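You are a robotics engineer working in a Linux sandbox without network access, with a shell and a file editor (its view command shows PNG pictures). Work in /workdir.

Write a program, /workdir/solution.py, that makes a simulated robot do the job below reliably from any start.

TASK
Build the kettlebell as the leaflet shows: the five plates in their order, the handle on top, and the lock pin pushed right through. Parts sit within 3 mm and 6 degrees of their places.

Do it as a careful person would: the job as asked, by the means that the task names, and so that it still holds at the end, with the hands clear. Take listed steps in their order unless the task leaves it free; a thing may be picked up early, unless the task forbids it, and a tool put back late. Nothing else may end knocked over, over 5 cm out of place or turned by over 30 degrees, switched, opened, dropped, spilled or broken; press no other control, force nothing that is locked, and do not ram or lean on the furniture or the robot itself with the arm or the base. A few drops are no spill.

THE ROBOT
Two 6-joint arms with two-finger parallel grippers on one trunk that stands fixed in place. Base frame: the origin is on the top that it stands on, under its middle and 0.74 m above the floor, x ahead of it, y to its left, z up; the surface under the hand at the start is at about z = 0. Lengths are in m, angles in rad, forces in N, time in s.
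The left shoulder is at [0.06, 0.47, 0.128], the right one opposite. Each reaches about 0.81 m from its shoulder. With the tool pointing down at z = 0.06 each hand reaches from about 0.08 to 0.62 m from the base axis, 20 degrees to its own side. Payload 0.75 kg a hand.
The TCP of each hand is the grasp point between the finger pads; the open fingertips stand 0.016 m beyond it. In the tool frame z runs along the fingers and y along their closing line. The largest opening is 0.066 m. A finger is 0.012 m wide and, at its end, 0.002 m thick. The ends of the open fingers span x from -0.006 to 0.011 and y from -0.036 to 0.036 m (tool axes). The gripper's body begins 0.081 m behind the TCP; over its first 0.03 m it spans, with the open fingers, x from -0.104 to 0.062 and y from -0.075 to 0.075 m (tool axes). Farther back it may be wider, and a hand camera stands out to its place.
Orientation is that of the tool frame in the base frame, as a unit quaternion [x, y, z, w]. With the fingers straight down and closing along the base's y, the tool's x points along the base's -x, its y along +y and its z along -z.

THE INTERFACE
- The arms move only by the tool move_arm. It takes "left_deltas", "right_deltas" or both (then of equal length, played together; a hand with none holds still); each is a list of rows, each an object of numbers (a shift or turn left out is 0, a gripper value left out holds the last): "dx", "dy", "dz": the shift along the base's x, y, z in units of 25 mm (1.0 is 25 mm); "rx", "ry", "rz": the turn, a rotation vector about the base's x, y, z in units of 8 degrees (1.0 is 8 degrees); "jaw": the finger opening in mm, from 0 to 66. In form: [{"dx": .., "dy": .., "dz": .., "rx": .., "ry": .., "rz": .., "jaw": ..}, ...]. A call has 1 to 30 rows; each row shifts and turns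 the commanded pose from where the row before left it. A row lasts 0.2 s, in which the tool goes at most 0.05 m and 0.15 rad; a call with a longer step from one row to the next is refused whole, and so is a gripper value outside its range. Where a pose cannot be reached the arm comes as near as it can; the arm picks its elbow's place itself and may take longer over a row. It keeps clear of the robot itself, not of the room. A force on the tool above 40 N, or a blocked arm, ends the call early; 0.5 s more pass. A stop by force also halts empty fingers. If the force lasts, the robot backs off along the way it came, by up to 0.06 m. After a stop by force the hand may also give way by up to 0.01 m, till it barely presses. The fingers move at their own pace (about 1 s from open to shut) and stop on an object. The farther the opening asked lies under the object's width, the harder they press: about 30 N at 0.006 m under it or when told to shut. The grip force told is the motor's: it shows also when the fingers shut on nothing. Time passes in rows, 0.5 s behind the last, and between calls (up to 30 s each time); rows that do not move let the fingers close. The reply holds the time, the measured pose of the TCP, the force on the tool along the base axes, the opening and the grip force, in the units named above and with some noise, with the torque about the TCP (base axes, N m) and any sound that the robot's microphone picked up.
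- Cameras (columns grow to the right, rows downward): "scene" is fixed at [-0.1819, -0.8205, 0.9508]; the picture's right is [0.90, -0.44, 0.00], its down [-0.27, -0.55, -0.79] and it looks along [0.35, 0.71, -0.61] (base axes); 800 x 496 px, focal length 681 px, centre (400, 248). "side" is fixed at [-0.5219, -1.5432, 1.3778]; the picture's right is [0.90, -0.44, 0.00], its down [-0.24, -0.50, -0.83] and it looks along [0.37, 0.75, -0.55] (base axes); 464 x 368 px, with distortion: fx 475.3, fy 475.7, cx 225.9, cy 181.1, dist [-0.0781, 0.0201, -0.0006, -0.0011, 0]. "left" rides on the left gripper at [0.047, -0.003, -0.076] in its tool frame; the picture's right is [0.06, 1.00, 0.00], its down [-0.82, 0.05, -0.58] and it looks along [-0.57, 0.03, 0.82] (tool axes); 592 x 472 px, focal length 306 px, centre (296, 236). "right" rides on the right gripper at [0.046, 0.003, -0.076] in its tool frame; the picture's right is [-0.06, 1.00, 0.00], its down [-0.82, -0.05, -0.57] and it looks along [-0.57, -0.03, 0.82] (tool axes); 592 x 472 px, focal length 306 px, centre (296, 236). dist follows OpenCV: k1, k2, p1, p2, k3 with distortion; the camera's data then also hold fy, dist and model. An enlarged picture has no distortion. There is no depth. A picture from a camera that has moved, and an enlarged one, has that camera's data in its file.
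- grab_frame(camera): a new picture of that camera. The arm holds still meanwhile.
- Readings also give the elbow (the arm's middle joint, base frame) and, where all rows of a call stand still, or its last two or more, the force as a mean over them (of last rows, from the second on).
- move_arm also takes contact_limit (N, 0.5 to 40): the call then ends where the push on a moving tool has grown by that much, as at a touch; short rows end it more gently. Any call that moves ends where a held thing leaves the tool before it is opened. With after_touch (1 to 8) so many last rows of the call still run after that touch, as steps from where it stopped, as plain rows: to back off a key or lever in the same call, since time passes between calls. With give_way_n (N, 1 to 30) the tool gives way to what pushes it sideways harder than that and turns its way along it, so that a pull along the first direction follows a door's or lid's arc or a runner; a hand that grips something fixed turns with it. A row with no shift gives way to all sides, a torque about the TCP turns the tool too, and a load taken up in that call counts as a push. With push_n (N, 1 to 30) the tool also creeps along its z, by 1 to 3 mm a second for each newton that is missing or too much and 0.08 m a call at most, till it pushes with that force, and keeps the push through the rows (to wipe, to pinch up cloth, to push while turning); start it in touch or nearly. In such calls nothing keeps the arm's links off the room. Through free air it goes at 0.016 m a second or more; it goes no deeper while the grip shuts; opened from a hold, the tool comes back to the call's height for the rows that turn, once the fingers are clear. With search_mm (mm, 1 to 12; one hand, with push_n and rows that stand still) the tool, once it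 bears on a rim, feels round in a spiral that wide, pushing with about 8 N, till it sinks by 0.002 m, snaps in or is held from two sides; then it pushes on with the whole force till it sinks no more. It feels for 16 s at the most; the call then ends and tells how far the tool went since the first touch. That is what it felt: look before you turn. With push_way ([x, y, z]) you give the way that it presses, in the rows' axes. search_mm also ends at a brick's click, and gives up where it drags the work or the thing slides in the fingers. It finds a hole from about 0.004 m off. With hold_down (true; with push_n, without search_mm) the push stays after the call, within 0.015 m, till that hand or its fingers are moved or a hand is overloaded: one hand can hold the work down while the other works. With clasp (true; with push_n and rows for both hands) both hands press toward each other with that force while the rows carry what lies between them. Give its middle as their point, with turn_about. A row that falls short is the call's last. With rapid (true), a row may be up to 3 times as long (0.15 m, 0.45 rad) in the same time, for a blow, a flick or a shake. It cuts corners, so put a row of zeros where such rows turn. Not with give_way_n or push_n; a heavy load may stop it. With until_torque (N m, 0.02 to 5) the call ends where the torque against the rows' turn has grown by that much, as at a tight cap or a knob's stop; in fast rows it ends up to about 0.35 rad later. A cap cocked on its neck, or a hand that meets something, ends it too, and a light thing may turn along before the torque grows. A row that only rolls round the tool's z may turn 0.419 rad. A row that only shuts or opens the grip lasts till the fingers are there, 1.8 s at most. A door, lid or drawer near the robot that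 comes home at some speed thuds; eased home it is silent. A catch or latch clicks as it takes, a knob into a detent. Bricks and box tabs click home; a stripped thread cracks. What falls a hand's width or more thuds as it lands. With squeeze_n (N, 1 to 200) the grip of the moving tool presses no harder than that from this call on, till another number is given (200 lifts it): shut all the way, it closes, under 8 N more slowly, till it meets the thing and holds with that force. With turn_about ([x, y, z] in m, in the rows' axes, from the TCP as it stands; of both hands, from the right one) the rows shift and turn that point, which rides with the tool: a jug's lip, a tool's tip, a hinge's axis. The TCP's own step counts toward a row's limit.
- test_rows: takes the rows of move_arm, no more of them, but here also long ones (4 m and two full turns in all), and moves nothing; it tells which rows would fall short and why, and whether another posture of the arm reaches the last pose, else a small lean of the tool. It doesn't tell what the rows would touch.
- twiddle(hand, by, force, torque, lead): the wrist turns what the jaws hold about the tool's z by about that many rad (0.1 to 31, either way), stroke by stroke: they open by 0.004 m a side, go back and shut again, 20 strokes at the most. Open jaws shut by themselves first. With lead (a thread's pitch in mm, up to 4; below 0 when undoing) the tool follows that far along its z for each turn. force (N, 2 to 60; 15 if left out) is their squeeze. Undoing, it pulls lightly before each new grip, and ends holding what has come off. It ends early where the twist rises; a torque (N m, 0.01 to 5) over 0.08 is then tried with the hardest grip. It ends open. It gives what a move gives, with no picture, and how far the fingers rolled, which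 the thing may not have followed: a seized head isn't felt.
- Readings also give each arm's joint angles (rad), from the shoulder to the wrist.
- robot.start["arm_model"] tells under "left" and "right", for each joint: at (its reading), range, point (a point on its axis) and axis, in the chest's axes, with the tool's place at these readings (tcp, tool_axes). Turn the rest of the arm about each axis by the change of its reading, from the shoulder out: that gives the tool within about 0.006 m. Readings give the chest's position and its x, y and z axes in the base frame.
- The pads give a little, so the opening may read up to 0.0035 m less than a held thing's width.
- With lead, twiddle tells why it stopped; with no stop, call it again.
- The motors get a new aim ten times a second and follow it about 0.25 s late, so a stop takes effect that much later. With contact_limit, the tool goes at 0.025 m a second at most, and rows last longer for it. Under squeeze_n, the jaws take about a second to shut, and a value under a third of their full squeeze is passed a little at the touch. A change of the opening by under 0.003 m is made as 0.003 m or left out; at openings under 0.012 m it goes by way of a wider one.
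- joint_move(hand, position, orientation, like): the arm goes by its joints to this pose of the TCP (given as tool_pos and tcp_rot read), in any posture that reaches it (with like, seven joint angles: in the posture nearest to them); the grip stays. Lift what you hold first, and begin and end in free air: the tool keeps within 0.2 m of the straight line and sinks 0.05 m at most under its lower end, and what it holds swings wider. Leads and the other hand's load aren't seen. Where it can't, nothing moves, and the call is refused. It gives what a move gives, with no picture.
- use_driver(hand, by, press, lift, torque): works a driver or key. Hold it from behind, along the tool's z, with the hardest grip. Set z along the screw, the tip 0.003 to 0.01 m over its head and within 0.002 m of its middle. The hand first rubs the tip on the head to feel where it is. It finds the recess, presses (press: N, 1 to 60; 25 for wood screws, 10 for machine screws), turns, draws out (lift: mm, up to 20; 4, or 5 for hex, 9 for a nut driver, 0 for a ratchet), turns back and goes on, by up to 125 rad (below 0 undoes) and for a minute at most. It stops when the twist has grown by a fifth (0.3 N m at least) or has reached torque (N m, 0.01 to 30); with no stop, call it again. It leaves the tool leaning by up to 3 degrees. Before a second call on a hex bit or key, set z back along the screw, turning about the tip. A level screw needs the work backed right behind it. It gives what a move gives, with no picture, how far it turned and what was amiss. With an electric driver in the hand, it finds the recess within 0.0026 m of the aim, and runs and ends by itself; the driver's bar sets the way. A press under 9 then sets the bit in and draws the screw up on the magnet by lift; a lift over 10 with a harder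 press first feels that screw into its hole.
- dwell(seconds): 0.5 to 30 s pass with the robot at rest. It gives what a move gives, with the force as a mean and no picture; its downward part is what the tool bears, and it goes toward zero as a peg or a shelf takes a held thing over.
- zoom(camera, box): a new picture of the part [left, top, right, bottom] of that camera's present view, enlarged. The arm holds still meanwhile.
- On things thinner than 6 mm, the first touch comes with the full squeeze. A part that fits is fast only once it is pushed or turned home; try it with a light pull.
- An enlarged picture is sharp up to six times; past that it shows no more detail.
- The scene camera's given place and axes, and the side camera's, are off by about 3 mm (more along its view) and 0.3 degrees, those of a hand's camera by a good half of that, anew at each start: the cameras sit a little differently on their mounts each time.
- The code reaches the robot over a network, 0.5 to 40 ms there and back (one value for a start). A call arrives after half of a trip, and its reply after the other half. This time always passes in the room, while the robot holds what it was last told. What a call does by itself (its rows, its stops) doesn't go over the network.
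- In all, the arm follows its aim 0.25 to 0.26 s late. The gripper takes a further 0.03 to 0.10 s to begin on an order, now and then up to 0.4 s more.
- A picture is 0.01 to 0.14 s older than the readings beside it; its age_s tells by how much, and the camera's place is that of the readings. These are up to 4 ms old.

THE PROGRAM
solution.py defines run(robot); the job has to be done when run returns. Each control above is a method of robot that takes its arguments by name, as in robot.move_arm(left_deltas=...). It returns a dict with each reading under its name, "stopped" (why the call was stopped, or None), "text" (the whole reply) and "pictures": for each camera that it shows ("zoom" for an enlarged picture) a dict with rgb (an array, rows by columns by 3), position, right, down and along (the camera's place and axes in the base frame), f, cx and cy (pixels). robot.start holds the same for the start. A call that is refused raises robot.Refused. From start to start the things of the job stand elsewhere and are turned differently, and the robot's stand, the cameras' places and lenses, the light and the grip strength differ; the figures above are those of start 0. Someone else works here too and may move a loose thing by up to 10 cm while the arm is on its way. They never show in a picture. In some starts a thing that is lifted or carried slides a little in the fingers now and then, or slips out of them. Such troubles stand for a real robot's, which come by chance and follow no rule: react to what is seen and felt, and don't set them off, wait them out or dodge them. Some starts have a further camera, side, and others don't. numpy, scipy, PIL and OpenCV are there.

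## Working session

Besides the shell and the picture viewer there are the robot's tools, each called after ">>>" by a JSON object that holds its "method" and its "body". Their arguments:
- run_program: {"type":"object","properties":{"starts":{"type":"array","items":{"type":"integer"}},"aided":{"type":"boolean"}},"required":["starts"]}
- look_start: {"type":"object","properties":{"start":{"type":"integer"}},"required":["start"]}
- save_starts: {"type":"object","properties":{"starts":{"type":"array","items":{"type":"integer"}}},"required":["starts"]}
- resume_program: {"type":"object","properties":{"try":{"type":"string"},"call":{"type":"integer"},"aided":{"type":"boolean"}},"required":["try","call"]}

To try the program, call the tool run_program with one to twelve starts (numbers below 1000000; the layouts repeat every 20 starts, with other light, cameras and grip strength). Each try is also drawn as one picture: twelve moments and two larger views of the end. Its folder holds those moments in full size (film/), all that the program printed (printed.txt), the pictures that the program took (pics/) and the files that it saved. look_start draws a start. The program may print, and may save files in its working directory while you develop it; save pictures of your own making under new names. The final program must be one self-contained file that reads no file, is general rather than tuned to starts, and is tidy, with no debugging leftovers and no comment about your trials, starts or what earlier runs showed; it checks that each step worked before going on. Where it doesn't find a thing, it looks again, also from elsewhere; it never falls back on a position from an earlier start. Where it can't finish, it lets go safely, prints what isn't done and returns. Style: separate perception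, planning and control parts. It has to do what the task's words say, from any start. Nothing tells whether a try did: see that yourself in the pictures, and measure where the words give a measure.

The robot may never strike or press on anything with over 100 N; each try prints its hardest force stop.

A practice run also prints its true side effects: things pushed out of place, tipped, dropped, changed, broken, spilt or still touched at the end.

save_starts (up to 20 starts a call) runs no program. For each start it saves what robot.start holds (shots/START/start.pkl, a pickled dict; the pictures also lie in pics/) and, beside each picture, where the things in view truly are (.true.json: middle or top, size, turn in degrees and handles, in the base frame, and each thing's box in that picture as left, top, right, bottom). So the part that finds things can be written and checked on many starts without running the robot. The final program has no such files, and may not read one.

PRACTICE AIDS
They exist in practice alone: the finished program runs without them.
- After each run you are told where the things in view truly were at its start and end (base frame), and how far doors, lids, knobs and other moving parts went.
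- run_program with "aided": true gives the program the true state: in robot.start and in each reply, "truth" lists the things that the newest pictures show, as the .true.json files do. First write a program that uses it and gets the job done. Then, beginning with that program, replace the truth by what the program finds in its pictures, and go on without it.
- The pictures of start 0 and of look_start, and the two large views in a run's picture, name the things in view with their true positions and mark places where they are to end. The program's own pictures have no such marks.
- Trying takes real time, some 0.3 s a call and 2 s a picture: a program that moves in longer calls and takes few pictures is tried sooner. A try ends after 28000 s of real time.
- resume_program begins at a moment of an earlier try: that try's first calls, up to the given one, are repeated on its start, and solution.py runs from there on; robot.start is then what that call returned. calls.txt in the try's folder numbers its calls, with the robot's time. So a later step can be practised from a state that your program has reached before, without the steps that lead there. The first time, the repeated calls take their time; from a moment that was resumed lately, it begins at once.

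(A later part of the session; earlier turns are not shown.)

```bash
cd /workdir && cat src/f_*.py
```

```text
# ----------------------------------------------------------------------------------------------
# Planning: keeping clear of things
# ----------------------------------------------------------------------------------------------

CRUISE_HEIGHT = 135 * MM  # above every loose part
FREE_GAP = 15 * MM
MOST_MOMENT = 1.16  # kg m that a shoulder lifts


def skin(shape, spacing):
    """Points spread over a shape's surface, the outermost one of each cell of a grid."""
    points = []
    for solid in shape.solids:
        for a, b, c in solid.vertices[ConvexHull(solid.vertices).simplices]:
            n = int(np.linalg.norm([b - a, c - a, c - b], axis=1).max() / spacing * 1.5) + 1
            points += [a + (b - a) * i / n + (c - a) * j / n for i in range(n + 1) for j in range(n + 1 - i)]
    points = np.array(points)
    points = points[np.argsort(-np.linalg.norm(points - points.mean(axis=0), axis=1))]
    return points[np.unique(np.round(points / spacing), axis=0, return_index=True)[1]]


@functools.lru_cache(maxsize=None)
def hand_skin(opening_mm):
    """Points on the hand in the tool frame, and the room that each needs: little at the fingertips."""
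    points = np.vstack([skin(finger_shape(opening_mm * MM), 9 * MM), skin(PALM, 16 * MM)])
    return points, np.interp(-points[:, 2], (0, 80 * MM, 200 * MM), (1 * MM, 6 * MM, 12 * MM))


@functools.lru_cache(maxsize=None)
def part_skin(kind):
    return skin(SHAPES[kind], 10 * MM)


def key_points(kind):
    """The points of a part that a watching camera has to see: of the handle its block, of the pin its shaft."""
    points = part_skin(kind)
    return points[points[:, 0] > 20 * MM] if kind == "pin" else points[points[:, 2] < 30 * MM]


def clearance(kind, frame, obstacles):
    """How far a part at that pose is from the nearest of some (shape, pose) pairs."""
    return min(solid.distance(apply(inv(place) @ frame, part_skin(kind))).min()
               for shape, place in obstacles for solid in shape.solids)


def limbs(chain, q):
    """Upper arm and forearm as (from, to, radius)."""
    shoulder, elbow, _, wrist = apply(chain.root(), chain.linkage(q + chain.errors[6:12])[2][1:5])
    return (shoulder, elbow, 60 * MM), (elbow, wrist, 42 * MM)


def arm_bodies(chain, q, opening):
    """The whole arm as (shape, pose) pairs, to keep clear of or to tell what it hides."""
    solids = []
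    for start, end, radius in limbs(chain, q):
        way = unit(end - start)
        solids.append(Solid(np.vstack([circle(start - way * radius * 0.7, way, radius, 8),
                                       circle(end + way * radius * 0.7, way, radius, 8)])))
    tool = chain.true_tool(q)
    return [(Shape(solids), np.eye(4)), (PALM, tool), (finger_shape(opening), tool)]


class Space:
    """Tells how much room one arm has, with its fingers open so far and with its load."""

    def __init__(self, chain, obstacles, opening=OPEN, load=None):
        self.chain = chain
        self.points, self.needs = hand_skin(round(opening / MM))
        if load is not None:
            carried = apply(load.frame, part_skin(load.kind))
            self.points, self.needs = np.vstack([self.points, carried]), np.r_[self.needs, np.zeros(len(carried))]
        self.solids = [(solid, inv(frame)) for shape, frame in obstacles for solid in shape.solids]
        self.middles = np.array([apply(inv(into), solid.middle) for solid, into in self.solids])
        self.radii = np.array([solid.radius for solid, _ in self.solids])

    def room(self, points, needs, enough):
        """The least spare room of some points, counted up to `enough`; below zero something is too near."""
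        least = min(enough, (points[:, 2] - needs).min())
        near = cdist(self.middles, points) - self.radii[:, None] - needs < least
        for index in np.flatnonzero(near.any(axis=1)):
            solid, into = self.solids[index]
            least = min(least, (solid.distance(apply(into, points[near[index]])) - needs[near[index]]).min())
        return least

    def gap(self, q, enough=30 * MM):
        """The least spare room of the hand, the forearm and the elbow."""
        (_, _, thick), (elbow, wrist, thin) = limbs(self.chain, q)
        points = np.vstack([apply(self.chain.true_tool(q), self.points), np.linspace(elbow, wrist, 8)])
        return self.room(points, np.r_[self.needs, thick, np.full(7, thin)], enough)

    def tightness(self, path):
        """A cost for postures with little room."""
        return 2 * MM / (max(0.0, min(map(self.gap, path))) + 2 * MM)

    def line(self, start, end, seed=None):
        """Joint readings along a straight line of the tool, or None where it is out of reach or blocked."""
        if any(self.room(apply(tool, self.points), self.needs, 1 * MM) <= 0 for tool in (start, end)):
            return None
        path = straight(self.chain, start, end, seed, 12 * MM)
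        return path if path is not None and all(self.gap(q, 1 * MM) > 0 for q in path) else None

    def toll(self, corners, least, most):
        """The cost of a way through joint readings; infinite unless its room grows from `least` at the ends to `most`."""
        path = through(corners, 20 * MM)
        tools = [self.chain.true_tool(q) for q in path]
        steps = np.diff([tool[:3, 3] for tool in tools], axis=0)
        lows = np.array([apply(tool, self.points)[:, 2].min() for tool in tools[1:]])
        for q, tool in zip(path, tools):
            from_ends = min(sum(gap_between(tool, end) * np.array([1, 0.1])) for end in (tools[0], tools[-1]))
            if self.gap(q) < min(most, least + from_ends / 5):
                return np.inf
        low_flight = np.linalg.norm(steps[:, :2], axis=1) @ np.clip((CRUISE_HEIGHT - lows) / (20 * MM), 0, 1)
        return np.linalg.norm(steps, axis=1).sum() + 0.1 * np.abs(np.diff(path, axis=0)).max(axis=1).sum() + 6 * low_flight

    def raised(self, q, height):
        """The posture with the hand that much higher: straight up where that is easy, else by the shoulder."""
        above = self.chain.reach(shifted(self.chain.true_tool(q), Z * height), q)
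        if above is not None and above[2] > 0.9:
            return above
        swung = q + np.array([0, -1, 0, 0, 1, 0]) * height / 0.5
        return np.clip(swung, self.chain.limits[:, 0] + 0.05, self.chain.limits[:, 1] - 0.05)

    def route(self, start, goal):
        """Joint readings to pass through on a free way to the goal, or None."""
        least = min(self.gap(start), self.gap(goal)) - 2 * MM
        heights = (0, 0.05, 0.11, 0.2)
        ways = [[start, self.raised(start, up), self.raised(goal, down), goal]
                for up, down in sorted(itertools.product(heights, heights), key=sum)]
        folded = [np.r_[q[0], -0.35, 1.75, 0, 1.6, q[5]] for q in (start, goal)]
        detours = [[way[0], way[1], *middle, way[2], way[3]] for way in ways[::5]
                   for middle in (folded[:1], folded[1:], folded)]
        for most, choice in itertools.product((FREE_GAP, 4 * MM), (ways, detours)):
            tolls = [self.toll(way, least, most) for way in choice]
            if np.isfinite(min(tolls)):
                return choice[int(np.argmin(tolls))][1:]
        return None


def straight(chain, start, end, seed=None, spacing=5 * MM):
    """Joint readings that take the tool straight from one pose to another, or None."""
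    step = step_between(start, end)
    count = int(np.ceil(max(np.linalg.norm(step[:3]), 0.2 * np.linalg.norm(step[3:]), 1e-9) / spacing))
    path = []
    for share in np.linspace(0, 1, count + 1):
        seed = chain.reach(nudged(start, step * share), seed)
        if seed is None:
            return None
        path.append(seed)
    return path


def stride(start, end):
    """A bound on how far the hand goes between two joint readings, its turn included."""
    return np.abs(end - start) @ np.array([0.5, 0.5, 0.4, 0.2, 0.2, 0.15]) / 1.5


def through(corners, spacing):
    """Joint readings from corner to corner, about `spacing` apart."""
    path = [corners[0]]
    for start, end in zip(corners, corners[1:]):
        path += list(np.linspace(start, end, int(np.ceil(stride(start, end) / spacing)) + 1)[1:])
    return np.array(path if len(path) > 1 else path * 2)


# ----------------------------------------------------------------------------------------------
# Planning: how to take a part and where to put it
# ----------------------------------------------------------------------------------------------

DOWN = pose(rotation=np.diag([-1.0, 1.0, -1.0]))
WIDTHS = {**dict.fromkeys(PLATE_LENGTHS, 56 * MM), "handle": 25 * MM, "pin": 22 * MM}
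APPROACH, LIFT, RETREAT = 60 * MM, 45 * MM, 45 * MM
BLOCK_HALF_WIDTH = 28 * MM
LYING = 101  # degrees by which the handle is tipped when it lies on its side
EASY_COST, FAILURE_COST = 2.5, 0.3
FINGERTIP, PUSH_OPENING, PUSH_GAP = 16 * MM, 14 * MM, 12 * MM


def opening_for(kind):
    return min(OPEN, WIDTHS[kind] + 22 * MM)


def plate_grasp(lean):
    height = (3 + 6 * np.cos(lean) + 6.5 * abs(np.sin(lean))) * MM
    return pose(Z * height) @ spin(Y, lean) @ DOWN @ pose(-Z * 10 * MM)


def drag_grasps():
    """(cost, tool pose) pairs that hold a plate well enough to drag it: also off its middle or askew."""
    askew = ((0, 0), (6, 2.5), (-6, 2.5), (12, 0), (-12, 0))
    return [((lean * DEG) ** 2 + (along / 80) ** 2 + (roll / 20) ** 2,
             pose(np.array([along, 0, rise]) * MM) @ spin(X, roll * DEG) @ plate_grasp(lean * DEG))
            for along, lean, (roll, rise) in itertools.product((0, -35, 35), range(-45, 46, 15), askew)]


def push_tools(thing, way):
    """(cost, tool pose) pairs with the fingertips just behind a part that is to be pushed that way."""
    bulk, points = SHAPES[thing.kind].solids[0], part_skin(thing.kind)
    middle, points = apply(thing.frame, bulk.middle), apply(thing.frame, points[bulk.distance(points) < 1 * MM])
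    in_line = points[np.abs((points - middle) @ np.cross(Z, way)) < 14 * MM]
    hindmost = in_line[(in_line @ way).argmin()]
    behind = standing(*(middle + way * ((hindmost - middle) @ way - PUSH_GAP))[:2], np.arctan2(way[1], way[0]))
    heights = max(in_line[in_line @ way < hindmost @ way + 5 * MM, 2].mean() - 5 * MM, 5 * MM) + np.array([0, 6 * MM])
    return [((lean * DEG) ** 2 + 20 * height, behind @ pose(Z * height) @ spin(Y, lean * DEG) @ spin(X, roll * DEG)
             @ spin(Z, flip) @ DOWN @ pose(-Z * FINGERTIP))
            for height, (lean, roll), flip in itertools.product(
                heights, ((0, 0), (-25, 0), (-50, 0), (-15, 30), (-15, -30)), (0, np.pi))]


def handle_grasps():
    """(cost, tool pose) pairs: by the bar; and, for a handle on its side, by the bar or the block from above."""
    holds = [(BAR_HEIGHT, roll * DEG, 0, 0) for roll in range(-80, 81, 20)]
    for side in (1, -1):
        holds += [(BAR_HEIGHT, side * LYING * DEG, 0, 7 * MM), (CROSS_HOLE, side * np.pi / 2, 18 * MM, 10 * MM)]
    return [(lean ** 2 + roll ** 2, pose(Z * height) @ spin(X, roll) @ pose(Z * rise) @ spin(Y, lean) @ DOWN
             @ pose(-Z * back))
            for lean, (height, roll, rise, back) in itertools.product(np.arange(-45, 61, 15) * DEG, holds)]


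def pin_grasps():
    """(cost, tool pose) pairs: by the knob, from behind it or, for a pin that stands on it, from the front."""
    return [((lean - 45 * DEG) ** 2, pose(-X * 16 * MM) @ spin(Y, -lean) @ spin(Z, flip) @ DOWN @ pose(-Z * 9 * MM))
            for lean, flip in itertools.product(np.array([-50, -30, 12, 20, 30, 40, 50, 65]) * DEG, (0, np.pi))]


@functools.lru_cache(maxsize=None)
def grasps(kind):
    """(cost, tool pose in the part's frame) pairs, the best first."""
    if kind in PLATE_LENGTHS:
        found = [(lean ** 2, plate_grasp(lean)) for lean in np.arange(-48, 49, 8) * DEG]
    else:
        found = handle_grasps() if kind == "handle" else pin_grasps()
    return sorted(found, key=lambda pair: pair[0])


@dataclass
class Seat:
    """Where a part goes. It gets there along `way`, by a run-up and then `depth` along the post or hole."""
    frame: np.ndarray
    way: np.ndarray
    depth: float
    run_up: float

    def before(self, distance):
        return shifted(self.frame, -self.way * distance)

    @property
    def entrance(self):
        return self.before(self.depth + self.run_up)

    def remaining(self, frame):
        return (self.frame[:3, 3] - frame[:3, 3]) @ self.way

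    def guides(self, frame):
        """Whether a part at that pose is already on the post or in the hole."""
        remaining = self.remaining(frame)
        return remaining < self.depth - 2 * MM and gap_between(self.before(remaining), frame)[0] < 8 * MM

    def holds(self, kind, frame):
        """Whether a part at that pose is home."""
        angle = gap_between(self.nearest(kind, frame).frame, frame)[1]
        return self.guides(frame) and -4 * MM < self.remaining(frame) < 2.3 * MM and angle < 5.5 * DEG

    def nearest(self, kind, frame):
        """This seat, turned as near to a part's pose as the part's symmetry allows."""
        if kind == "pin":
            axis = np.cross(frame[:3, 0], self.frame[:3, 0])
            angle = np.arctan2(np.linalg.norm(axis), frame[:3, 0] @ self.frame[:3, 0])
            return replace(self, frame=pose(self.frame[:3, 3], turn(unit(axis) * angle) @ frame[:3, :3]))
        return replace(self, frame=most_alike(kind, self.frame, frame))


def seat_for(step, base):
    """The seat of the part that comes at this step of ORDER."""
    height = BASE_TOP + min(step, ORDER.index("handle")) * PLATE_THICKNESS
    if ORDER[step] != "pin":
        return Seat(base @ pose(Z * height), -Z, POST_TOP - height, 25 * MM)
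    across = base[:3, 1] * np.sign(base[0, 1])
    middle = apply(base, Z * (height + CROSS_HOLE))
    frame = pose(middle - across * BLOCK_HALF_WIDTH, np.c_[across, np.cross(Z, across), Z])
    return Seat(frame, across, SHAFT_LENGTH, 20 * MM)


def spare_seats(kind, rest, near, obstacles):
    """Free places on the table for a part that rests in a certain way: near a point and between the arms first."""
    places = [np.array([x, y, 0]) for x in np.arange(0.14, 0.5, 0.03) for y in np.arange(-0.36, 0.37, 0.03)]
    for place in sorted(places, key=lambda place: np.linalg.norm(place - near) + 2 * abs(place[1])):
        for yaw in np.array([0, 90, 45, -45]) * DEG:
            frame = standing(*place[:2], yaw) @ rest
            if clearance(kind, frame, obstacles) > 30 * MM:
                yield Seat(frame, -Z, 0.0, LIFT)


def table_stances(kind):
    """The ways in which a part rests on the bare table, the handiest first."""
    if kind == "handle":
        return [stance(kind), spin(Z, -np.pi / 2) @ stance(kind, roll=LYING)]
    return [stance(kind, pitch=7 if kind == "pin" else 0)]


def settled(thing, shift=0.0):
    """A part as it comes to rest when it is shifted along the table and off whatever props it."""
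    rests = table_stances(thing.kind)
    rest = rests[-1] if tilt_of(thing.frame) > 35 * DEG else rests[0]
    frames = [standing(*(thing.place + shift)[:2], heading(frame) - heading(rest)) @ rest
              for frame in likenesses(thing.kind, thing.frame)]
    return Thing(thing.kind, max(frames, key=lambda frame: frame[:3, 2] @ thing.frame[:3, 2]))


@dataclass
class Move:
    """A way for one hand to take a part and put it on a seat, or to drag or push it by `pull`."""
    hand: str
    thing: Thing
    source: np.ndarray  # the part's frame where it lies
    grasp: np.ndarray   # the tool in that frame
    cost: float
    seat: Seat = None
    pull: np.ndarray = None
    pushes: bool = False

    @property
    def opening(self):
        return PUSH_OPENING if self.pushes else opening_for(self.thing.kind)


def awkwardness(chain, path):
    """A cost for postures in which the arm is stretched, its wrist is straight or its forearm rolled."""
    return max(0.02 / (chain.ease(q) + 0.05) + 0.05 * q[3] ** 2 + 3 * max(0.0, 1.1 - q[2]) ** 2 for q in path)


def strain(chain, path, kind):
    """The cost of carrying a part through these postures; infinite where the shoulder can't lift it."""
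    spare = MOST_MOMENT - max(chain.moment(q, MASSES[kind]) for q in (path[0], path[-1]))
    return awkwardness(chain, path) + 40 * max(0.0, 0.1 - spare) ** 2 if spare > 0 else np.inf


def pick_cost(space, kind, tool):
    way_in = space.line(tool, tool @ pose(-Z * APPROACH))
    way_up = way_in and space.line(tool, shifted(tool, Z * LIFT), way_in[0])
    return strain(space.chain, way_up, kind) + space.tightness(way_in[1:2]) if way_up else np.inf


def place_cost(space, kind, seat, grasp):
    tool = seat.before(4 * MM) @ grasp
    way_in = space.line(seat.entrance @ grasp, tool)
    way_out = way_in and space.line(tool, tool @ pose(-Z * RETREAT), way_in[-1])
    return strain(space.chain, way_in, kind) + space.tightness(way_in[:-1]) if way_out else np.inf


def best_seat(space, kind, seat, grasp):
    """(cost, seat) for the best of the alike ways to seat a part that is held by this grasp."""
    seats = [replace(seat, frame=frame) for frame in likenesses(kind, seat.frame)]
    return min(((place_cost(space, kind, alike, grasp), alike) for alike in seats), key=lambda pair: pair[0])


def best_pick(space, thing, grasp):
    """(cost, frame) for the best of the alike ways to pick a thing up by this grasp."""
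    picks = [(pick_cost(space, thing.kind, frame @ grasp), frame) for frame in likenesses(thing.kind, thing.frame)]
    return min(picks, key=lambda pair: pair[0])


def swing(chain, start, end, grasp):
    """By how much a part gets tipped while the joints take it from one pose to another."""
    postures = np.linspace(*(chain.reach(frame @ grasp) for frame in (start, end)), 7)
    ups = np.array([(chain.true_tool(q) @ inv(grasp))[2, :3] for q in postures])
    return np.arccos(np.clip((ups @ ups[[0, -1]].T).max(axis=1), -1, 1)).max()


def free_pulls(thing, obstacles):
    """Shifts along the table, the shortest first, that take a part clear of things and not into any."""
    least = min(clearance(thing.kind, thing.frame, obstacles), 5 * MM) - 1.5 * MM
    for length, way in itertools.product(np.arange(30, 151, 20) * MM, ALL_ROUND):
        pull = turn(Z * way) @ X * length
        gaps = [clearance(thing.kind, shifted(thing.frame, pull * share), obstacles) for share in np.linspace(0, 1, 7)]
        if min(gaps) > least and gaps[-1] > 10 * MM:
            yield pull


def cheapest(moves):
    return min((move for move in moves if move and np.isfinite(move.cost)), key=lambda move: move.cost, default=None)


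class Planner:
    """Plans the next move of one part. obstacles: for each hand. failures: moves of it that went wrong."""

    def __init__(self, chains, obstacles, thing, seat, failures):
        self.chains, self.obstacles, self.thing, self.seat, self.failures = chains, obstacles, thing, seat, failures
        self.around = obstacles["left"] + obstacles["right"]
        self.opening = opening_for(thing.kind)

    def spaces(self, opening, *things):
        return {hand: Space(chain, self.obstacles[hand] + [thing.body for thing in things], opening)
                for hand, chain in self.chains.items()}

    def distrust(self, hand, grasp):
        """A cost for a grasp that went wrong before."""
        return FAILURE_COST * sum(move.hand == hand and is_near(move.grasp, grasp, 8 * MM, 5 * DEG)
                                  for move in self.failures)

    def carrying(self, thing, seat, choice):
        """The best way to bring a thing to a seat by one of some (cost, grasp) pairs, or None."""
        best, at_seat = Move("", thing, thing.frame, np.eye(4), np.inf), self.spaces(self.opening)
        for (cost, grasp), (hand, at_source) in itertools.product(choice, self.spaces(self.opening, thing).items()):
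            if cost >= best.cost:
                break
            picking, source = best_pick(at_source, thing, grasp)
            cost += picking + self.distrust(hand, grasp)
            if cost >= best.cost:
                continue
            placing, target = best_seat(at_seat[hand], thing.kind, seat, grasp)
            if cost + placing < best.cost:
                cost += placing + 2 * MASSES[thing.kind] * swing(self.chains[hand], source, target.entrance, grasp) ** 2
                best = cheapest([best, Move(hand, thing, source, grasp, cost, target)])
        return cheapest([best])

    def lifting_cost(self, thing, most):
        """The cost of the easiest way to pick a thing up, counted up to `most`."""
        for (cost, grasp), space in itertools.product(grasps(thing.kind), self.spaces(self.opening, thing).values()):
            if cost >= most:
                break
            most = min(most, cost + best_pick(space, thing, grasp)[0])
        return most

    def transfer(self):
        """To the seat in one grasp."""
        return self.carrying(self.thing, self.seat, grasps(self.thing.kind))

    def relay(self):
        """To a free place from which another grasp or the other hand gets the part to its seat."""
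        thing, kind, relays = self.thing, self.thing.kind, []
        spaces = self.spaces(self.opening, thing).values()
        choice = [(cost, grasp) for cost, grasp in grasps(kind)
                  if any(np.isfinite(best_pick(space, thing, grasp)[0]) for space in spaces)]
        for rest in table_stances(kind) if choice else ():
            for spare in itertools.islice(spare_seats(kind, rest, thing.place, self.around), 0, 150, 3):
                first = self.carrying(thing, spare, choice)
                onward = first and self.carrying(Thing(kind, spare.frame), self.seat, grasps(kind))
                if onward:
                    relays.append(replace(first, cost=first.cost + onward.cost))
                if len(relays) == 6:
                    break
            if relays:
                break
        return cheapest(relays)

    def contacts(self, opening, tools):
        """Those of some (cost, tool pose) pairs at the part that a hand gets to, as moves, the best first."""
        thing, found = self.thing, []
        for (hand, space), (cost, tool) in itertools.product(self.spaces(opening, thing).items(), tools):
            path, grasp = space.line(tool, tool @ pose(-Z * APPROACH)), inv(thing.frame) @ tool
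            if path is not None:
                cost += awkwardness(space.chain, path) + space.tightness(path[1:2]) + self.distrust(hand, grasp)
                found.append(Move(hand, thing, thing.frame, grasp, cost))
        return sorted(found, key=lambda move: move.cost)

    def best_pull(self, opening, contacts_for):
        """The best move along the table that brings the part to where a hand lifts it with ease, or None."""
        thing, spaces = self.thing, self.spaces(opening)
        best = Move("", thing, thing.frame, np.eye(4), np.inf)
        for pull in () if self.seat.guides(thing.frame) else free_pulls(thing, self.around):
            cost = 5 * np.linalg.norm(pull)
            cost += self.lifting_cost(settled(thing, pull), best.cost - cost)
            for move in contacts_for(pull) if cost + 0.2 < best.cost else ():
                if cost + move.cost >= best.cost:
                    break
                start, space = move.source @ move.grasp, spaces[move.hand]
                end = shifted(start, pull)
                if space.line(start, end) and space.line(end, end @ pose(-Z * RETREAT)):
                    best = replace(move, cost=cost + move.cost, pull=pull)
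        return cheapest([best])

    def drag(self):
        """For a part that is too far off or too near something to be lifted: it is gripped and dragged."""
        kind = self.thing.kind
        choice = itertools.product(drag_grasps() if kind in PLATE_LENGTHS else grasps(kind),
                                   likenesses(kind, self.thing.frame))
        holds = self.contacts(self.opening, [(cost, frame @ grasp) for (cost, grasp), frame in choice])
        return self.best_pull(self.opening, lambda pull: holds) if holds else None

    def push(self):
        """For a part that the fingers don't fit round: it is pushed with their tips."""
        move = self.best_pull(PUSH_OPENING,
                              lambda pull: self.contacts(PUSH_OPENING, push_tools(self.thing, unit(pull))))
        return move and replace(move, pushes=True)


def best_move(planners):
    """The best move for one of some alike parts, or None: a lift where one will do, else along the table."""
    move = cheapest(map(Planner.transfer, planners))
    if move is None or move.cost > EASY_COST:
        move = cheapest([move, *map(Planner.relay, planners)])
    return move or cheapest(map(Planner.drag, planners)) or cheapest(map(Planner.push, planners))


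# ----------------------------------------------------------------------------------------------
# Planning: where to look from
# ----------------------------------------------------------------------------------------------

def vantages(space, target, distances):
    """Joint readings from which the hand's camera has the target in sight between the fingers."""
    chain, mount, found = space.chain, space.chain.mount, []
    outward = np.arctan2(*(target - chain.shoulder)[1::-1])
    sight = mount[:3, :3] @ unit(np.array([0, 0.1, 1]))
    for distance, pitch, side, roll in itertools.product(distances, (0, -20, 15, 30, 45), (0, -22, 22),
                                                         (0, -35, 35, -70, 70, -110, 110, 180)):
        tool = spin(Z, outward) @ spin(X, side * DEG) @ spin(Y, -pitch * DEG) @ spin(Z, roll * DEG) @ DOWN
        tool = shifted(tool, target - apply(tool, mount[:3, 3] + sight * distance))
        q = chain.reach(tool) if apply(tool, space.points)[:, 2].min() > CRUISE_HEIGHT + FREE_GAP else None
        if q is not None and chain.ease(q) > 0.1 and space.gap(q) >= 2 * FREE_GAP:
            found.append(q)
    return found


def most_varied(postures, count):
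    """Some of the postures, as unlike each other as they can be."""
    scaled, chosen = np.array(postures) * (3, 3, 3, 1.5, 1.5, 0.7), [0]
    while len(chosen) < min(count, len(postures)):
        chosen.append(int(cdist(scaled, scaled[chosen]).min(axis=1).argmax()))
    return [postures[index] for index in chosen]


def best_vantages(space, points, blockers, distances, elevation):
    """Vantages on some points, those first that look down at that angle and have least in the way."""
    target = points.mean(axis=0)

    def cost(q):
        eye = space.chain.true_camera(q)[:3, 3]
        steepness = np.arcsin(unit(eye - target)[2])
        return (abs(steepness - elevation) + 0.1 * abs(q[5]) + 0.3 * abs(q[3]) + np.linalg.norm(eye - target)
                + 2 * hidden(eye, points, blockers, 0).mean())
    return sorted(vantages(space, target, distances), key=cost)
```

```bash
cd /workdir && cat src/g_*.py src/h_*.py
```

```text
# ----------------------------------------------------------------------------------------------
# Control: one arm
# ----------------------------------------------------------------------------------------------

OUT_OF_REACH = "out of reach"
ROWS_PER_CALL = 30


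class Setback(Exception):
    """A step didn't work; a fresh look and another try may mend it."""


def row_for(step):
    values = np.r_[step[:3] / (25 * MM), step[3:] / (8 * DEG)]
    return dict(zip(("dx", "dy", "dz", "rx", "ry", "rz"), map(float, values)))


class Arm:
    """Moves one arm along joint readings, making up for the sag and the friction of its joints."""

    SAG = np.array([0, -14, -5, 0, -2, 0]) * 1e-3  # rad by which the command has to lead against gravity

    def __init__(self, robot, hand, on_reply):
        self.robot, self.hand, self.on_reply, start = robot, hand, on_reply, robot.start
        chest = pose(start["chest position"], Rotation.from_matrix(np.array(start["chest axes"]).T).as_matrix())
        self.chain = Chain(start["arm_model"][hand], chest)
        self.take(start)
        self.lens = View(start["pictures"][hand])
        self.chain.mount = inv(self.chain.linkage(self.q)[0]) @ self.lens.frame
        self.command, self.sag, self.drag = self.q + self.SAG, self.SAG, np.zeros(6)
        self.load = None

    def take(self, reply):
        """Takes in the readings. The tool's pose is read more finely than the joints are."""
        def reading(name):
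            return np.array(reply[f"{self.hand}_{name}"])
        joints = reading("joint angles")[self.chain.used]
        finer = self.chain.solve(pose(reading("tool_pos"), Rotation.from_quat(reading("tcp_rot")).as_matrix()), joints)
        self.q = finer if finer is not None and np.abs(finer - joints).max() < 0.03 else joints
        self.force, self.opening = reading("contact_force"), float(reading("grip_width"))

    @property
    def tool(self):
        return self.chain.true_tool(self.q)

    @property
    def held(self):
        """The load, in the base frame."""
        return Thing(self.load.kind, self.tool @ self.load.frame)

    @property
    def friction(self):
        """The angles by which moving joints trail their commands."""
        moment = self.chain.moment(self.q, MASSES[self.load.kind] if self.load else 0.0)
        return np.array([2.5, 10 + 14 * moment, 7.5, 3, 4.5, 2]) * 1e-3

    @property
    def bodies(self):
        return arm_bodies(self.chain, self.q, self.opening)

    def send(self, rows, **options):
        reply = self.robot.move_arm(**{f"{self.hand}_deltas": rows}, **options)
        self.on_reply(reply)
        if reply["stopped"]: log('    STOP', self.hand, reply["t"], reply["stopped"], self.force, self.opening)  # dev
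        if 'ound' in reply["text"] or 'hear' in reply["text"]: log('    TEXT', [l for l in reply["text"].split('\n') if 'ound' in l or 'hear' in l])  # dev
        return reply["stopped"]

    def commands_for(self, path):
        """The joint commands that lead through a path, each within one row's step of the last."""
        commands, drag, friction = [self.command], self.drag, self.friction
        for before, after in zip([self.q, *path], path):
            drag = np.clip(drag + 10 * (after - before), -friction, friction)
            goal = after + self.sag + drag
            distance, angle = gap_between(*(self.chain.linkage(q)[0] for q in (commands[-1], goal)))
            commands += list(np.linspace(commands[-1], goal, 2 + int(max(distance / 0.04, angle / 0.12)))[1:])
        return commands

    def follow(self, path, touching=False, **options):
        """Goes through the joint readings, one a row. Gives why it was stopped, or None."""
        commands, before, stopped = self.commands_for(path), self.q, None
        tools = [self.chain.linkage(q)[0] for q in commands]
        rows = [row_for(step_between(start, end)) for start, end in zip(tools, tools[1:])]
        for first in range(0, len(rows), ROWS_PER_CALL):
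            stopped = self.send(rows[first:first + ROWS_PER_CALL], **options)
            sent = commands[first:first + ROWS_PER_CALL + 1]
            self.command = sent[-1]
            if stopped:
                log('      at', self.q * 57.3, 'to', path[-1] * 57.3, 'n', len(rows))  # dev
                self.command = self.q if "measured" in stopped else self.nearest_command(sent)
                break
        moved = self.q - before if len(path) < 2 or stopped else path[-1] - path[-2]
        self.drag = np.where(np.abs(moved) > 2e-3, np.sign(moved) * self.friction,
                             np.clip(self.command - self.q - self.sag, -self.friction, self.friction))
        if not stopped and not touching:
            self.sag = np.clip(self.command - self.q - self.drag, self.SAG - 0.04, self.SAG + 0.04)
            self.command = self.q + self.sag + self.drag
        if self.load is not None and self.opening < WIDTHS[self.load.kind] - 8 * MM:
            kind, self.load = self.load.kind, None
            raise Setback(f"the {kind} part slipped out of the {self.hand} hand")
        return stopped

    def nearest_command(self, commands):
        """A stop leaves the command on the rows' line, as far along as the tool got."""
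        line = through(commands, 0.5 * MM)
        here = self.chain.linkage(self.q)[0][:3, 3]
        return min(line, key=lambda q: np.linalg.norm(self.chain.linkage(q)[0][:3, 3] - here))

    def travel(self, corners):
        """Goes through free air, starting and ending gently."""
        dense = through([self.q, *corners], 2 * MM)
        count = 3 + len(dense) // 11
        shares = np.sin(np.linspace(0, np.pi / 2, count + 1)[1:]) ** 2
        return self.follow(dense[np.round(shares * (len(dense) - 1)).astype(int)])

    def glide(self, tool, spacing=10 * MM, **options):
        """Takes the tool straight to a pose. Gives why it didn't get there, or None."""
        path = straight(self.chain, self.tool, tool, self.q, spacing)
        return OUT_OF_REACH if path is None else self.follow(path[1:], **options)

    def grip(self):
        self.send([{"jaw": 0.0}])

    def open_to(self, opening):
        if abs(self.opening - opening) > 3 * MM:
            self.send([{"jaw": float(opening / MM)}])

    def box_round(self, points):
        """The part of this hand's picture that shows these points."""
        pixels, size = self.lens.pixels(apply(inv(self.chain.true_camera(self.q)), points)), self.lens.size
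        half = size / 2 * np.clip(((np.ptp(pixels, axis=0) + 24) / size).max(), 1 / 6, 1)
        middle = np.clip((pixels.min(axis=0) + pixels.max(axis=0)) / 2, half, size - half)
        return [int(value) for value in np.r_[middle - half, middle + half]]

    def look(self, points=None):
        """A picture of this hand's camera, enlarged on some points if given, placed where the camera truly is."""
        if points is None:
            view = View(self.robot.grab_frame(camera=self.hand)["pictures"][self.hand])
        else:
            view = View(self.robot.zoom(camera=self.hand, box=self.box_round(points))["pictures"]["zoom"])
        view.frame, view.blockers = self.chain.true_camera(self.q), [(finger_shape(self.opening), self.tool)]
        return view


# ----------------------------------------------------------------------------------------------
# Control: both arms at the table, getting about and looking
# ----------------------------------------------------------------------------------------------

REST = np.array([0.25, -0.45, 1.7, 0.0, 1.7, 0.0])
CLOSE_LOOK = 8 * MM


class Bench:
    """Takes the arms round each other and the things, and keeps the inventory up to date."""

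    def __init__(self, robot):
        self.robot = robot
        self.arms = {hand: Arm(robot, hand, self.take) for hand in ("left", "right")}
        self.chains = {hand: arm.chain for hand, arm in self.arms.items()}
        self.stock = Inventory([chain.shoulder for chain in self.chains.values()])
        self.scene_error = np.zeros(3)

    @property
    def seat(self):
        """The seat of the next part."""
        return seat_for(len(self.stock.built), self.stock.base.frame)

    def take(self, reply):
        for arm in self.arms.values():
            arm.take(reply)

    def other(self, arm):
        return self.arms["right" if arm.hand == "left" else "left"]

    def nearest_first(self, place):
        return sorted(self.arms.values(), key=lambda arm: np.linalg.norm(arm.chain.shoulder - place))

    def space(self, arm, extra=(), opening=None):
        other = self.other(arm)
        obstacles = [*self.stock.bodies(), *other.bodies, *([other.held.body] if other.load else []), *extra]
        return Space(arm.chain, obstacles, arm.opening if opening is None else opening, arm.load)

    def go(self, arm, goal):
        """Travels to a posture by a free way."""
        for _ in range(3):
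            way = None if goal is None else self.space(arm).route(arm.q, goal)
            if way is None:
                raise Setback(f"the {arm.hand} arm finds no free way")
            if not arm.travel(way):
                return
            if np.linalg.norm(arm.force) > 15:
                break
        raise Setback(f"the {arm.hand} arm was stopped on its way")

    def park(self, *arms):
        for arm in sorted(arms or self.arms.values(), key=lambda arm: -arm.tool[2, 3]):
            if np.abs(arm.q - REST).max() > 0.1:
                self.go(arm, REST)

    def look(self, arm, points=None):
        view = arm.look(points)
        view.blockers += self.other(arm).bodies
        return view

    def look_from_afar(self):
        view = View(self.robot.grab_frame(camera="scene")["pictures"]["scene"])
        view.frame = shifted(view.frame, -self.scene_error)
        view.blockers = [body for arm in self.arms.values() for body in arm.bodies]
        return view

    def aim(self, arm, points, distances, elevation, blockers, keep_clear=()):
        """Takes a free hand's camera to where it sees some points. Tells if it got there."""
        if arm.load is not None:
            return False
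        for q in best_vantages(self.space(arm, keep_clear, OPEN), points, blockers, distances, elevation)[:5]:
            if self.space(arm).route(arm.q, q):
                self.go(arm, q)
                arm.open_to(OPEN)
                return True
        return False

    def look_at(self, place, distances=(0.27, 0.34)):
        """A view down on a place from the nearer hand that gets there, or None."""
        points = place + circle(Z * 15 * MM, Z, 30 * MM, 8)
        for arm in self.nearest_first(place):
            self.park(self.other(arm))
            if self.aim(arm, points, distances, 75 * DEG, [thing.body for thing in self.stock.kettlebell]):
                return self.look(arm)
        return None

    def look_from_the_side(self, points):
        """Views of some points on the kettlebell, one from each free hand."""
        views = []
        for arm in self.arms.values():
            self.park(self.other(arm))
            if self.aim(arm, points, (0.26, 0.32), 35 * DEG, self.stock.bodies()):
                views.append(self.look(arm))
        return views

    def sweep(self, near):
        """Views of the whole table: from afar, then from the hands, beginning near a place."""
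        self.park()
        yield self.look_from_afar()
        places = [np.array([x, y, 0]) for x in (0.1, 0.28, 0.46) for y in (-0.36, -0.12, 0.12, 0.36)]
        for place in [near * (1, 1, 0), *sorted(places, key=lambda place: np.linalg.norm(place - near))]:
            view = self.look_at(place, (0.38, 0.45))
            if view:
                yield view

    def find_base(self):
        for view in self.sweep(X * 0.3):
            guesses = candidates("base", [np.eye(4)], view, self.stock.bodies())
            fits = list(filter(None, (sight_base(view, guess, []) for guess in guesses)))
            if fits:
                frame = max(fits, key=lambda fit: fit.merit).frame
                return Thing("base", standing(*frame[:2, 3], heading(frame)))
        raise Setback("the kettlebell's base is nowhere to be seen")

    def take_bearings(self):
        """Finds the base, learns each arm's errors from views of it, and then finds the other things."""
        stock, chains, sightings = self.stock, list(self.chains.values()), []
        stock.base, stock.loose = None, []
        stock.base = base = self.find_base()
        stock.loose = [Thing("fence", pose(X * (base.place[0] + 0.14)))]
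        for arm in self.arms.values():
            self.park(self.other(arm))
            arm.open_to(OPEN)
            choice = vantages(self.space(arm), apply(base.frame, Z * 0.04), (0.2, 0.26, 0.33, 0.4))
            for q in most_varied(choice, 7) if choice else ():
                if self.space(arm).route(arm.q, q):
                    self.go(arm, q)
                    sightings.append(Sighting(arm.chain, self.look(arm), arm.q))
                    sightings[-1].measure(base.frame)
                    base.frame = calibrate(chains, sightings, base.frame)
        for sighting in sightings:
            sighting.measure(base.frame)
        base.frame = calibrate(chains, sightings, base.frame)
        if any(sum(s.chain is chain and s.seen is not None for s in sightings) < 3 for chain in chains):
            raise Setback("the hands' cameras don't show the base well enough")
        self.park()
        scene = self.look_from_afar()
        fit = refine("base", base.frame, scene, slack=np.r_[[20 * MM] * 3, [0.2 * DEG] * 3], off_by=30 * MM)
        if fit:
            self.scene_error += fit.frame[:3, 3] - base.place
            scene.frame = shifted(scene.frame, base.place - fit.frame[:3, 3])
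        stock.loose = []
        for view in [scene] + [sighting.calibrated_view() for sighting in sightings]:
            stock.update(view)
        if not stock.of_kind("leaflet"):
            stock.loose.append(Thing("fence", pose(X * (base.place[0] + 0.29))))
        log('bearings', six(base.frame), self.scene_error * 1000, [(t.kind, six(t.frame)[[0, 1, 2, 5]], np.round(t.doubt * 1000)) for t in stock.loose])  # dev

    def find_kettlebell(self):
        """Looks where the kettlebell stands now: it may have been pushed or moved."""
        stock = self.stock
        for view in self.sweep(stock.base.place):
            base = sight_kettlebell([view], stock.kettlebell, [])
            if base is None:
                continue
            known = stock.base.frame
            stock.move_kettlebell(base)
            views = self.look_from_the_side(apply(base, part_skin("base")))
            base = sight_kettlebell(views, stock.kettlebell, []) if views else None
            moved = base is not None and not is_near(known, base, 1.5 * MM, 1 * DEG)
            stock.move_kettlebell(base if moved else known)
            if base is not None:
                return views
        raise Setback("the kettlebell is nowhere to be seen")

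    def find(self, kind, near):
        """The loose parts of a kind, each looked at from close by."""
        stock, views = self.stock, self.sweep(near)
        for looks in itertools.count():
            for thing in stock.of_kind(kind):
                if thing.doubt > CLOSE_LOOK and thing in stock.loose:
                    self.inspect(thing)
            if stock.of_kind(kind) and (not stock.lacks(kind) or looks > 4):
                return stock.of_kind(kind)
            view = next(views, None)
            if view is None:
                raise Setback(f"the {kind} part is nowhere to be seen")
            dump('update', view, stock)  # dev
            stock.update(view)
            log('  sweep', [(t.kind, six(t.frame)) for t in self.stock.of_kind(kind)])  # dev

    def inspect(self, thing):
        view = self.look_at(thing.place)
        if view:
            dump('inspect', view, self.stock, thing)  # dev
            self.stock.update(view, thing)
            log('  inspect', thing.kind, six(thing.frame), [(six(t.frame), np.round(t.doubt * 1000)) for t in self.stock.of_kind(thing.kind)])  # dev

    def post_watch(self, arm, seat):
        """Brings the free hand's camera to where it sees the other hand put a part on its seat."""
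        watcher, grasp = self.other(arm), inv(arm.load.frame)
        tools = (seat.before(seat.depth) @ grasp, seat.frame @ grasp, seat.frame @ grasp @ pose(-Z * RETREAT))
        postures = [q for q in (arm.chain.reach(tool) for tool in tools) if q is not None]
        working = [body for q in postures for body in arm_bodies(arm.chain, q, OPEN)]
        points = apply(seat.before(seat.depth), key_points(arm.load.kind))
        blockers = arm_bodies(arm.chain, postures[0], arm.opening) + [t.body for t in self.stock.built]
        self.aim(watcher, points, (0.26, 0.32, 0.38), 24 * DEG, blockers, working)

    def expect(self, thing, slack):
        """Where to seek a part, and the slack of that pose: the pin in its hole and a fallen handle can only slide."""
        seat = self.seat
        if thing.kind == "handle" and tilt_of(thing.frame) > 90 * DEG:
            flat = most_alike("handle", settled(thing).frame, thing.frame)
            if is_near(flat, thing.frame, 4 * MM, 5 * DEG):
                return flat, FLAT
        if thing.kind == "pin" and seat.guides(thing.frame):
            on_axis = seat.nearest("pin", thing.frame).before(seat.remaining(thing.frame))
            return on_axis, np.r_[0.7 * MM + 5 * MM * np.abs(seat.way), [0.5 * DEG] * 3]
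        return thing.frame, slack

    def sight(self, thing, view, anchored=True, tool=None, watching=False):
        """A part's pose as one view shows it, or None; if anchored, against the kettlebell in that view."""
        stock, spread = self.stock, np.diag(ARM_SLACK ** 2)
        others = [other for other in stock.kettlebell + stock.loose if other is not thing]
        dump('sight', thing, view, stock.kettlebell, others, anchored, tool, self.expect(thing, GRIP_SLACK))  # dev
        if anchored:
            fit = sight_anchor(stock.anchor, view, [t.body for t in (thing, *others) if t is not stock.anchor])
            log('      anchor %.2f %d' % (fit.support, fit.count), st6(step_between(stock.anchor.frame, fit.frame)))  # dev
            if watching and fit.total > 120 and fit.support < 0.35:
                raise Setback("the kettlebell isn't where it was")
            view, spread = realigned(view, stock.anchor, fit, thing.place)
        fit = sight_part(thing.kind, *self.expect(thing, GRIP_SLACK), view, [other.body for other in others], tool)
        if fit:
            fit.spread = fit.spread + spread + np.diag(SHAPE_ERROR ** 2)
        log('      sight', thing.kind, fit and '%.2f %d %s sd %s' % (fit.support, fit.count, st6(step_between(thing.frame, fit.frame)), st6(np.sqrt(np.diag(fit.spread)))))  # dev
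        return fit

    def gauge(self, thing, arm, watched=True):
        """The pose of a part in or just before a hand, from its own camera and the watching one; or None."""
        tool = arm.tool if arm.load else None
        fits = [self.sight(thing, self.look(arm), watched, tool)]
        if watched:
            thing.frame = fits[0].frame if fits[0] else thing.frame
            points = np.vstack([apply(t.frame, part_skin(t.kind)) for t in (thing, self.stock.anchor)])
            fits.append(self.sight(thing, self.look(self.other(arm), points), True, tool, watching=True))
        return blend(fits)

    def seek_on_way(self, kind, views):
        """Enters and gives a part that the views show somewhere on the post or in the hole, if there is one."""
        seat, stock = self.seat, self.stock
        stock.loose = [thing for thing in stock.loose if not seat.guides(thing.frame)]
        trials = [[self.sight(Thing(kind, seat.before(up)), view) for view in views]
                  for up in np.arange(0, seat.depth, 6 * MM)]
        frame = blend(max(trials, key=lambda fits: sum(fit.merit for fit in fits if fit)))
        if frame is None:
            return None
        stock.loose.append(Thing(kind, frame))
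        return stock.loose[-1]
```

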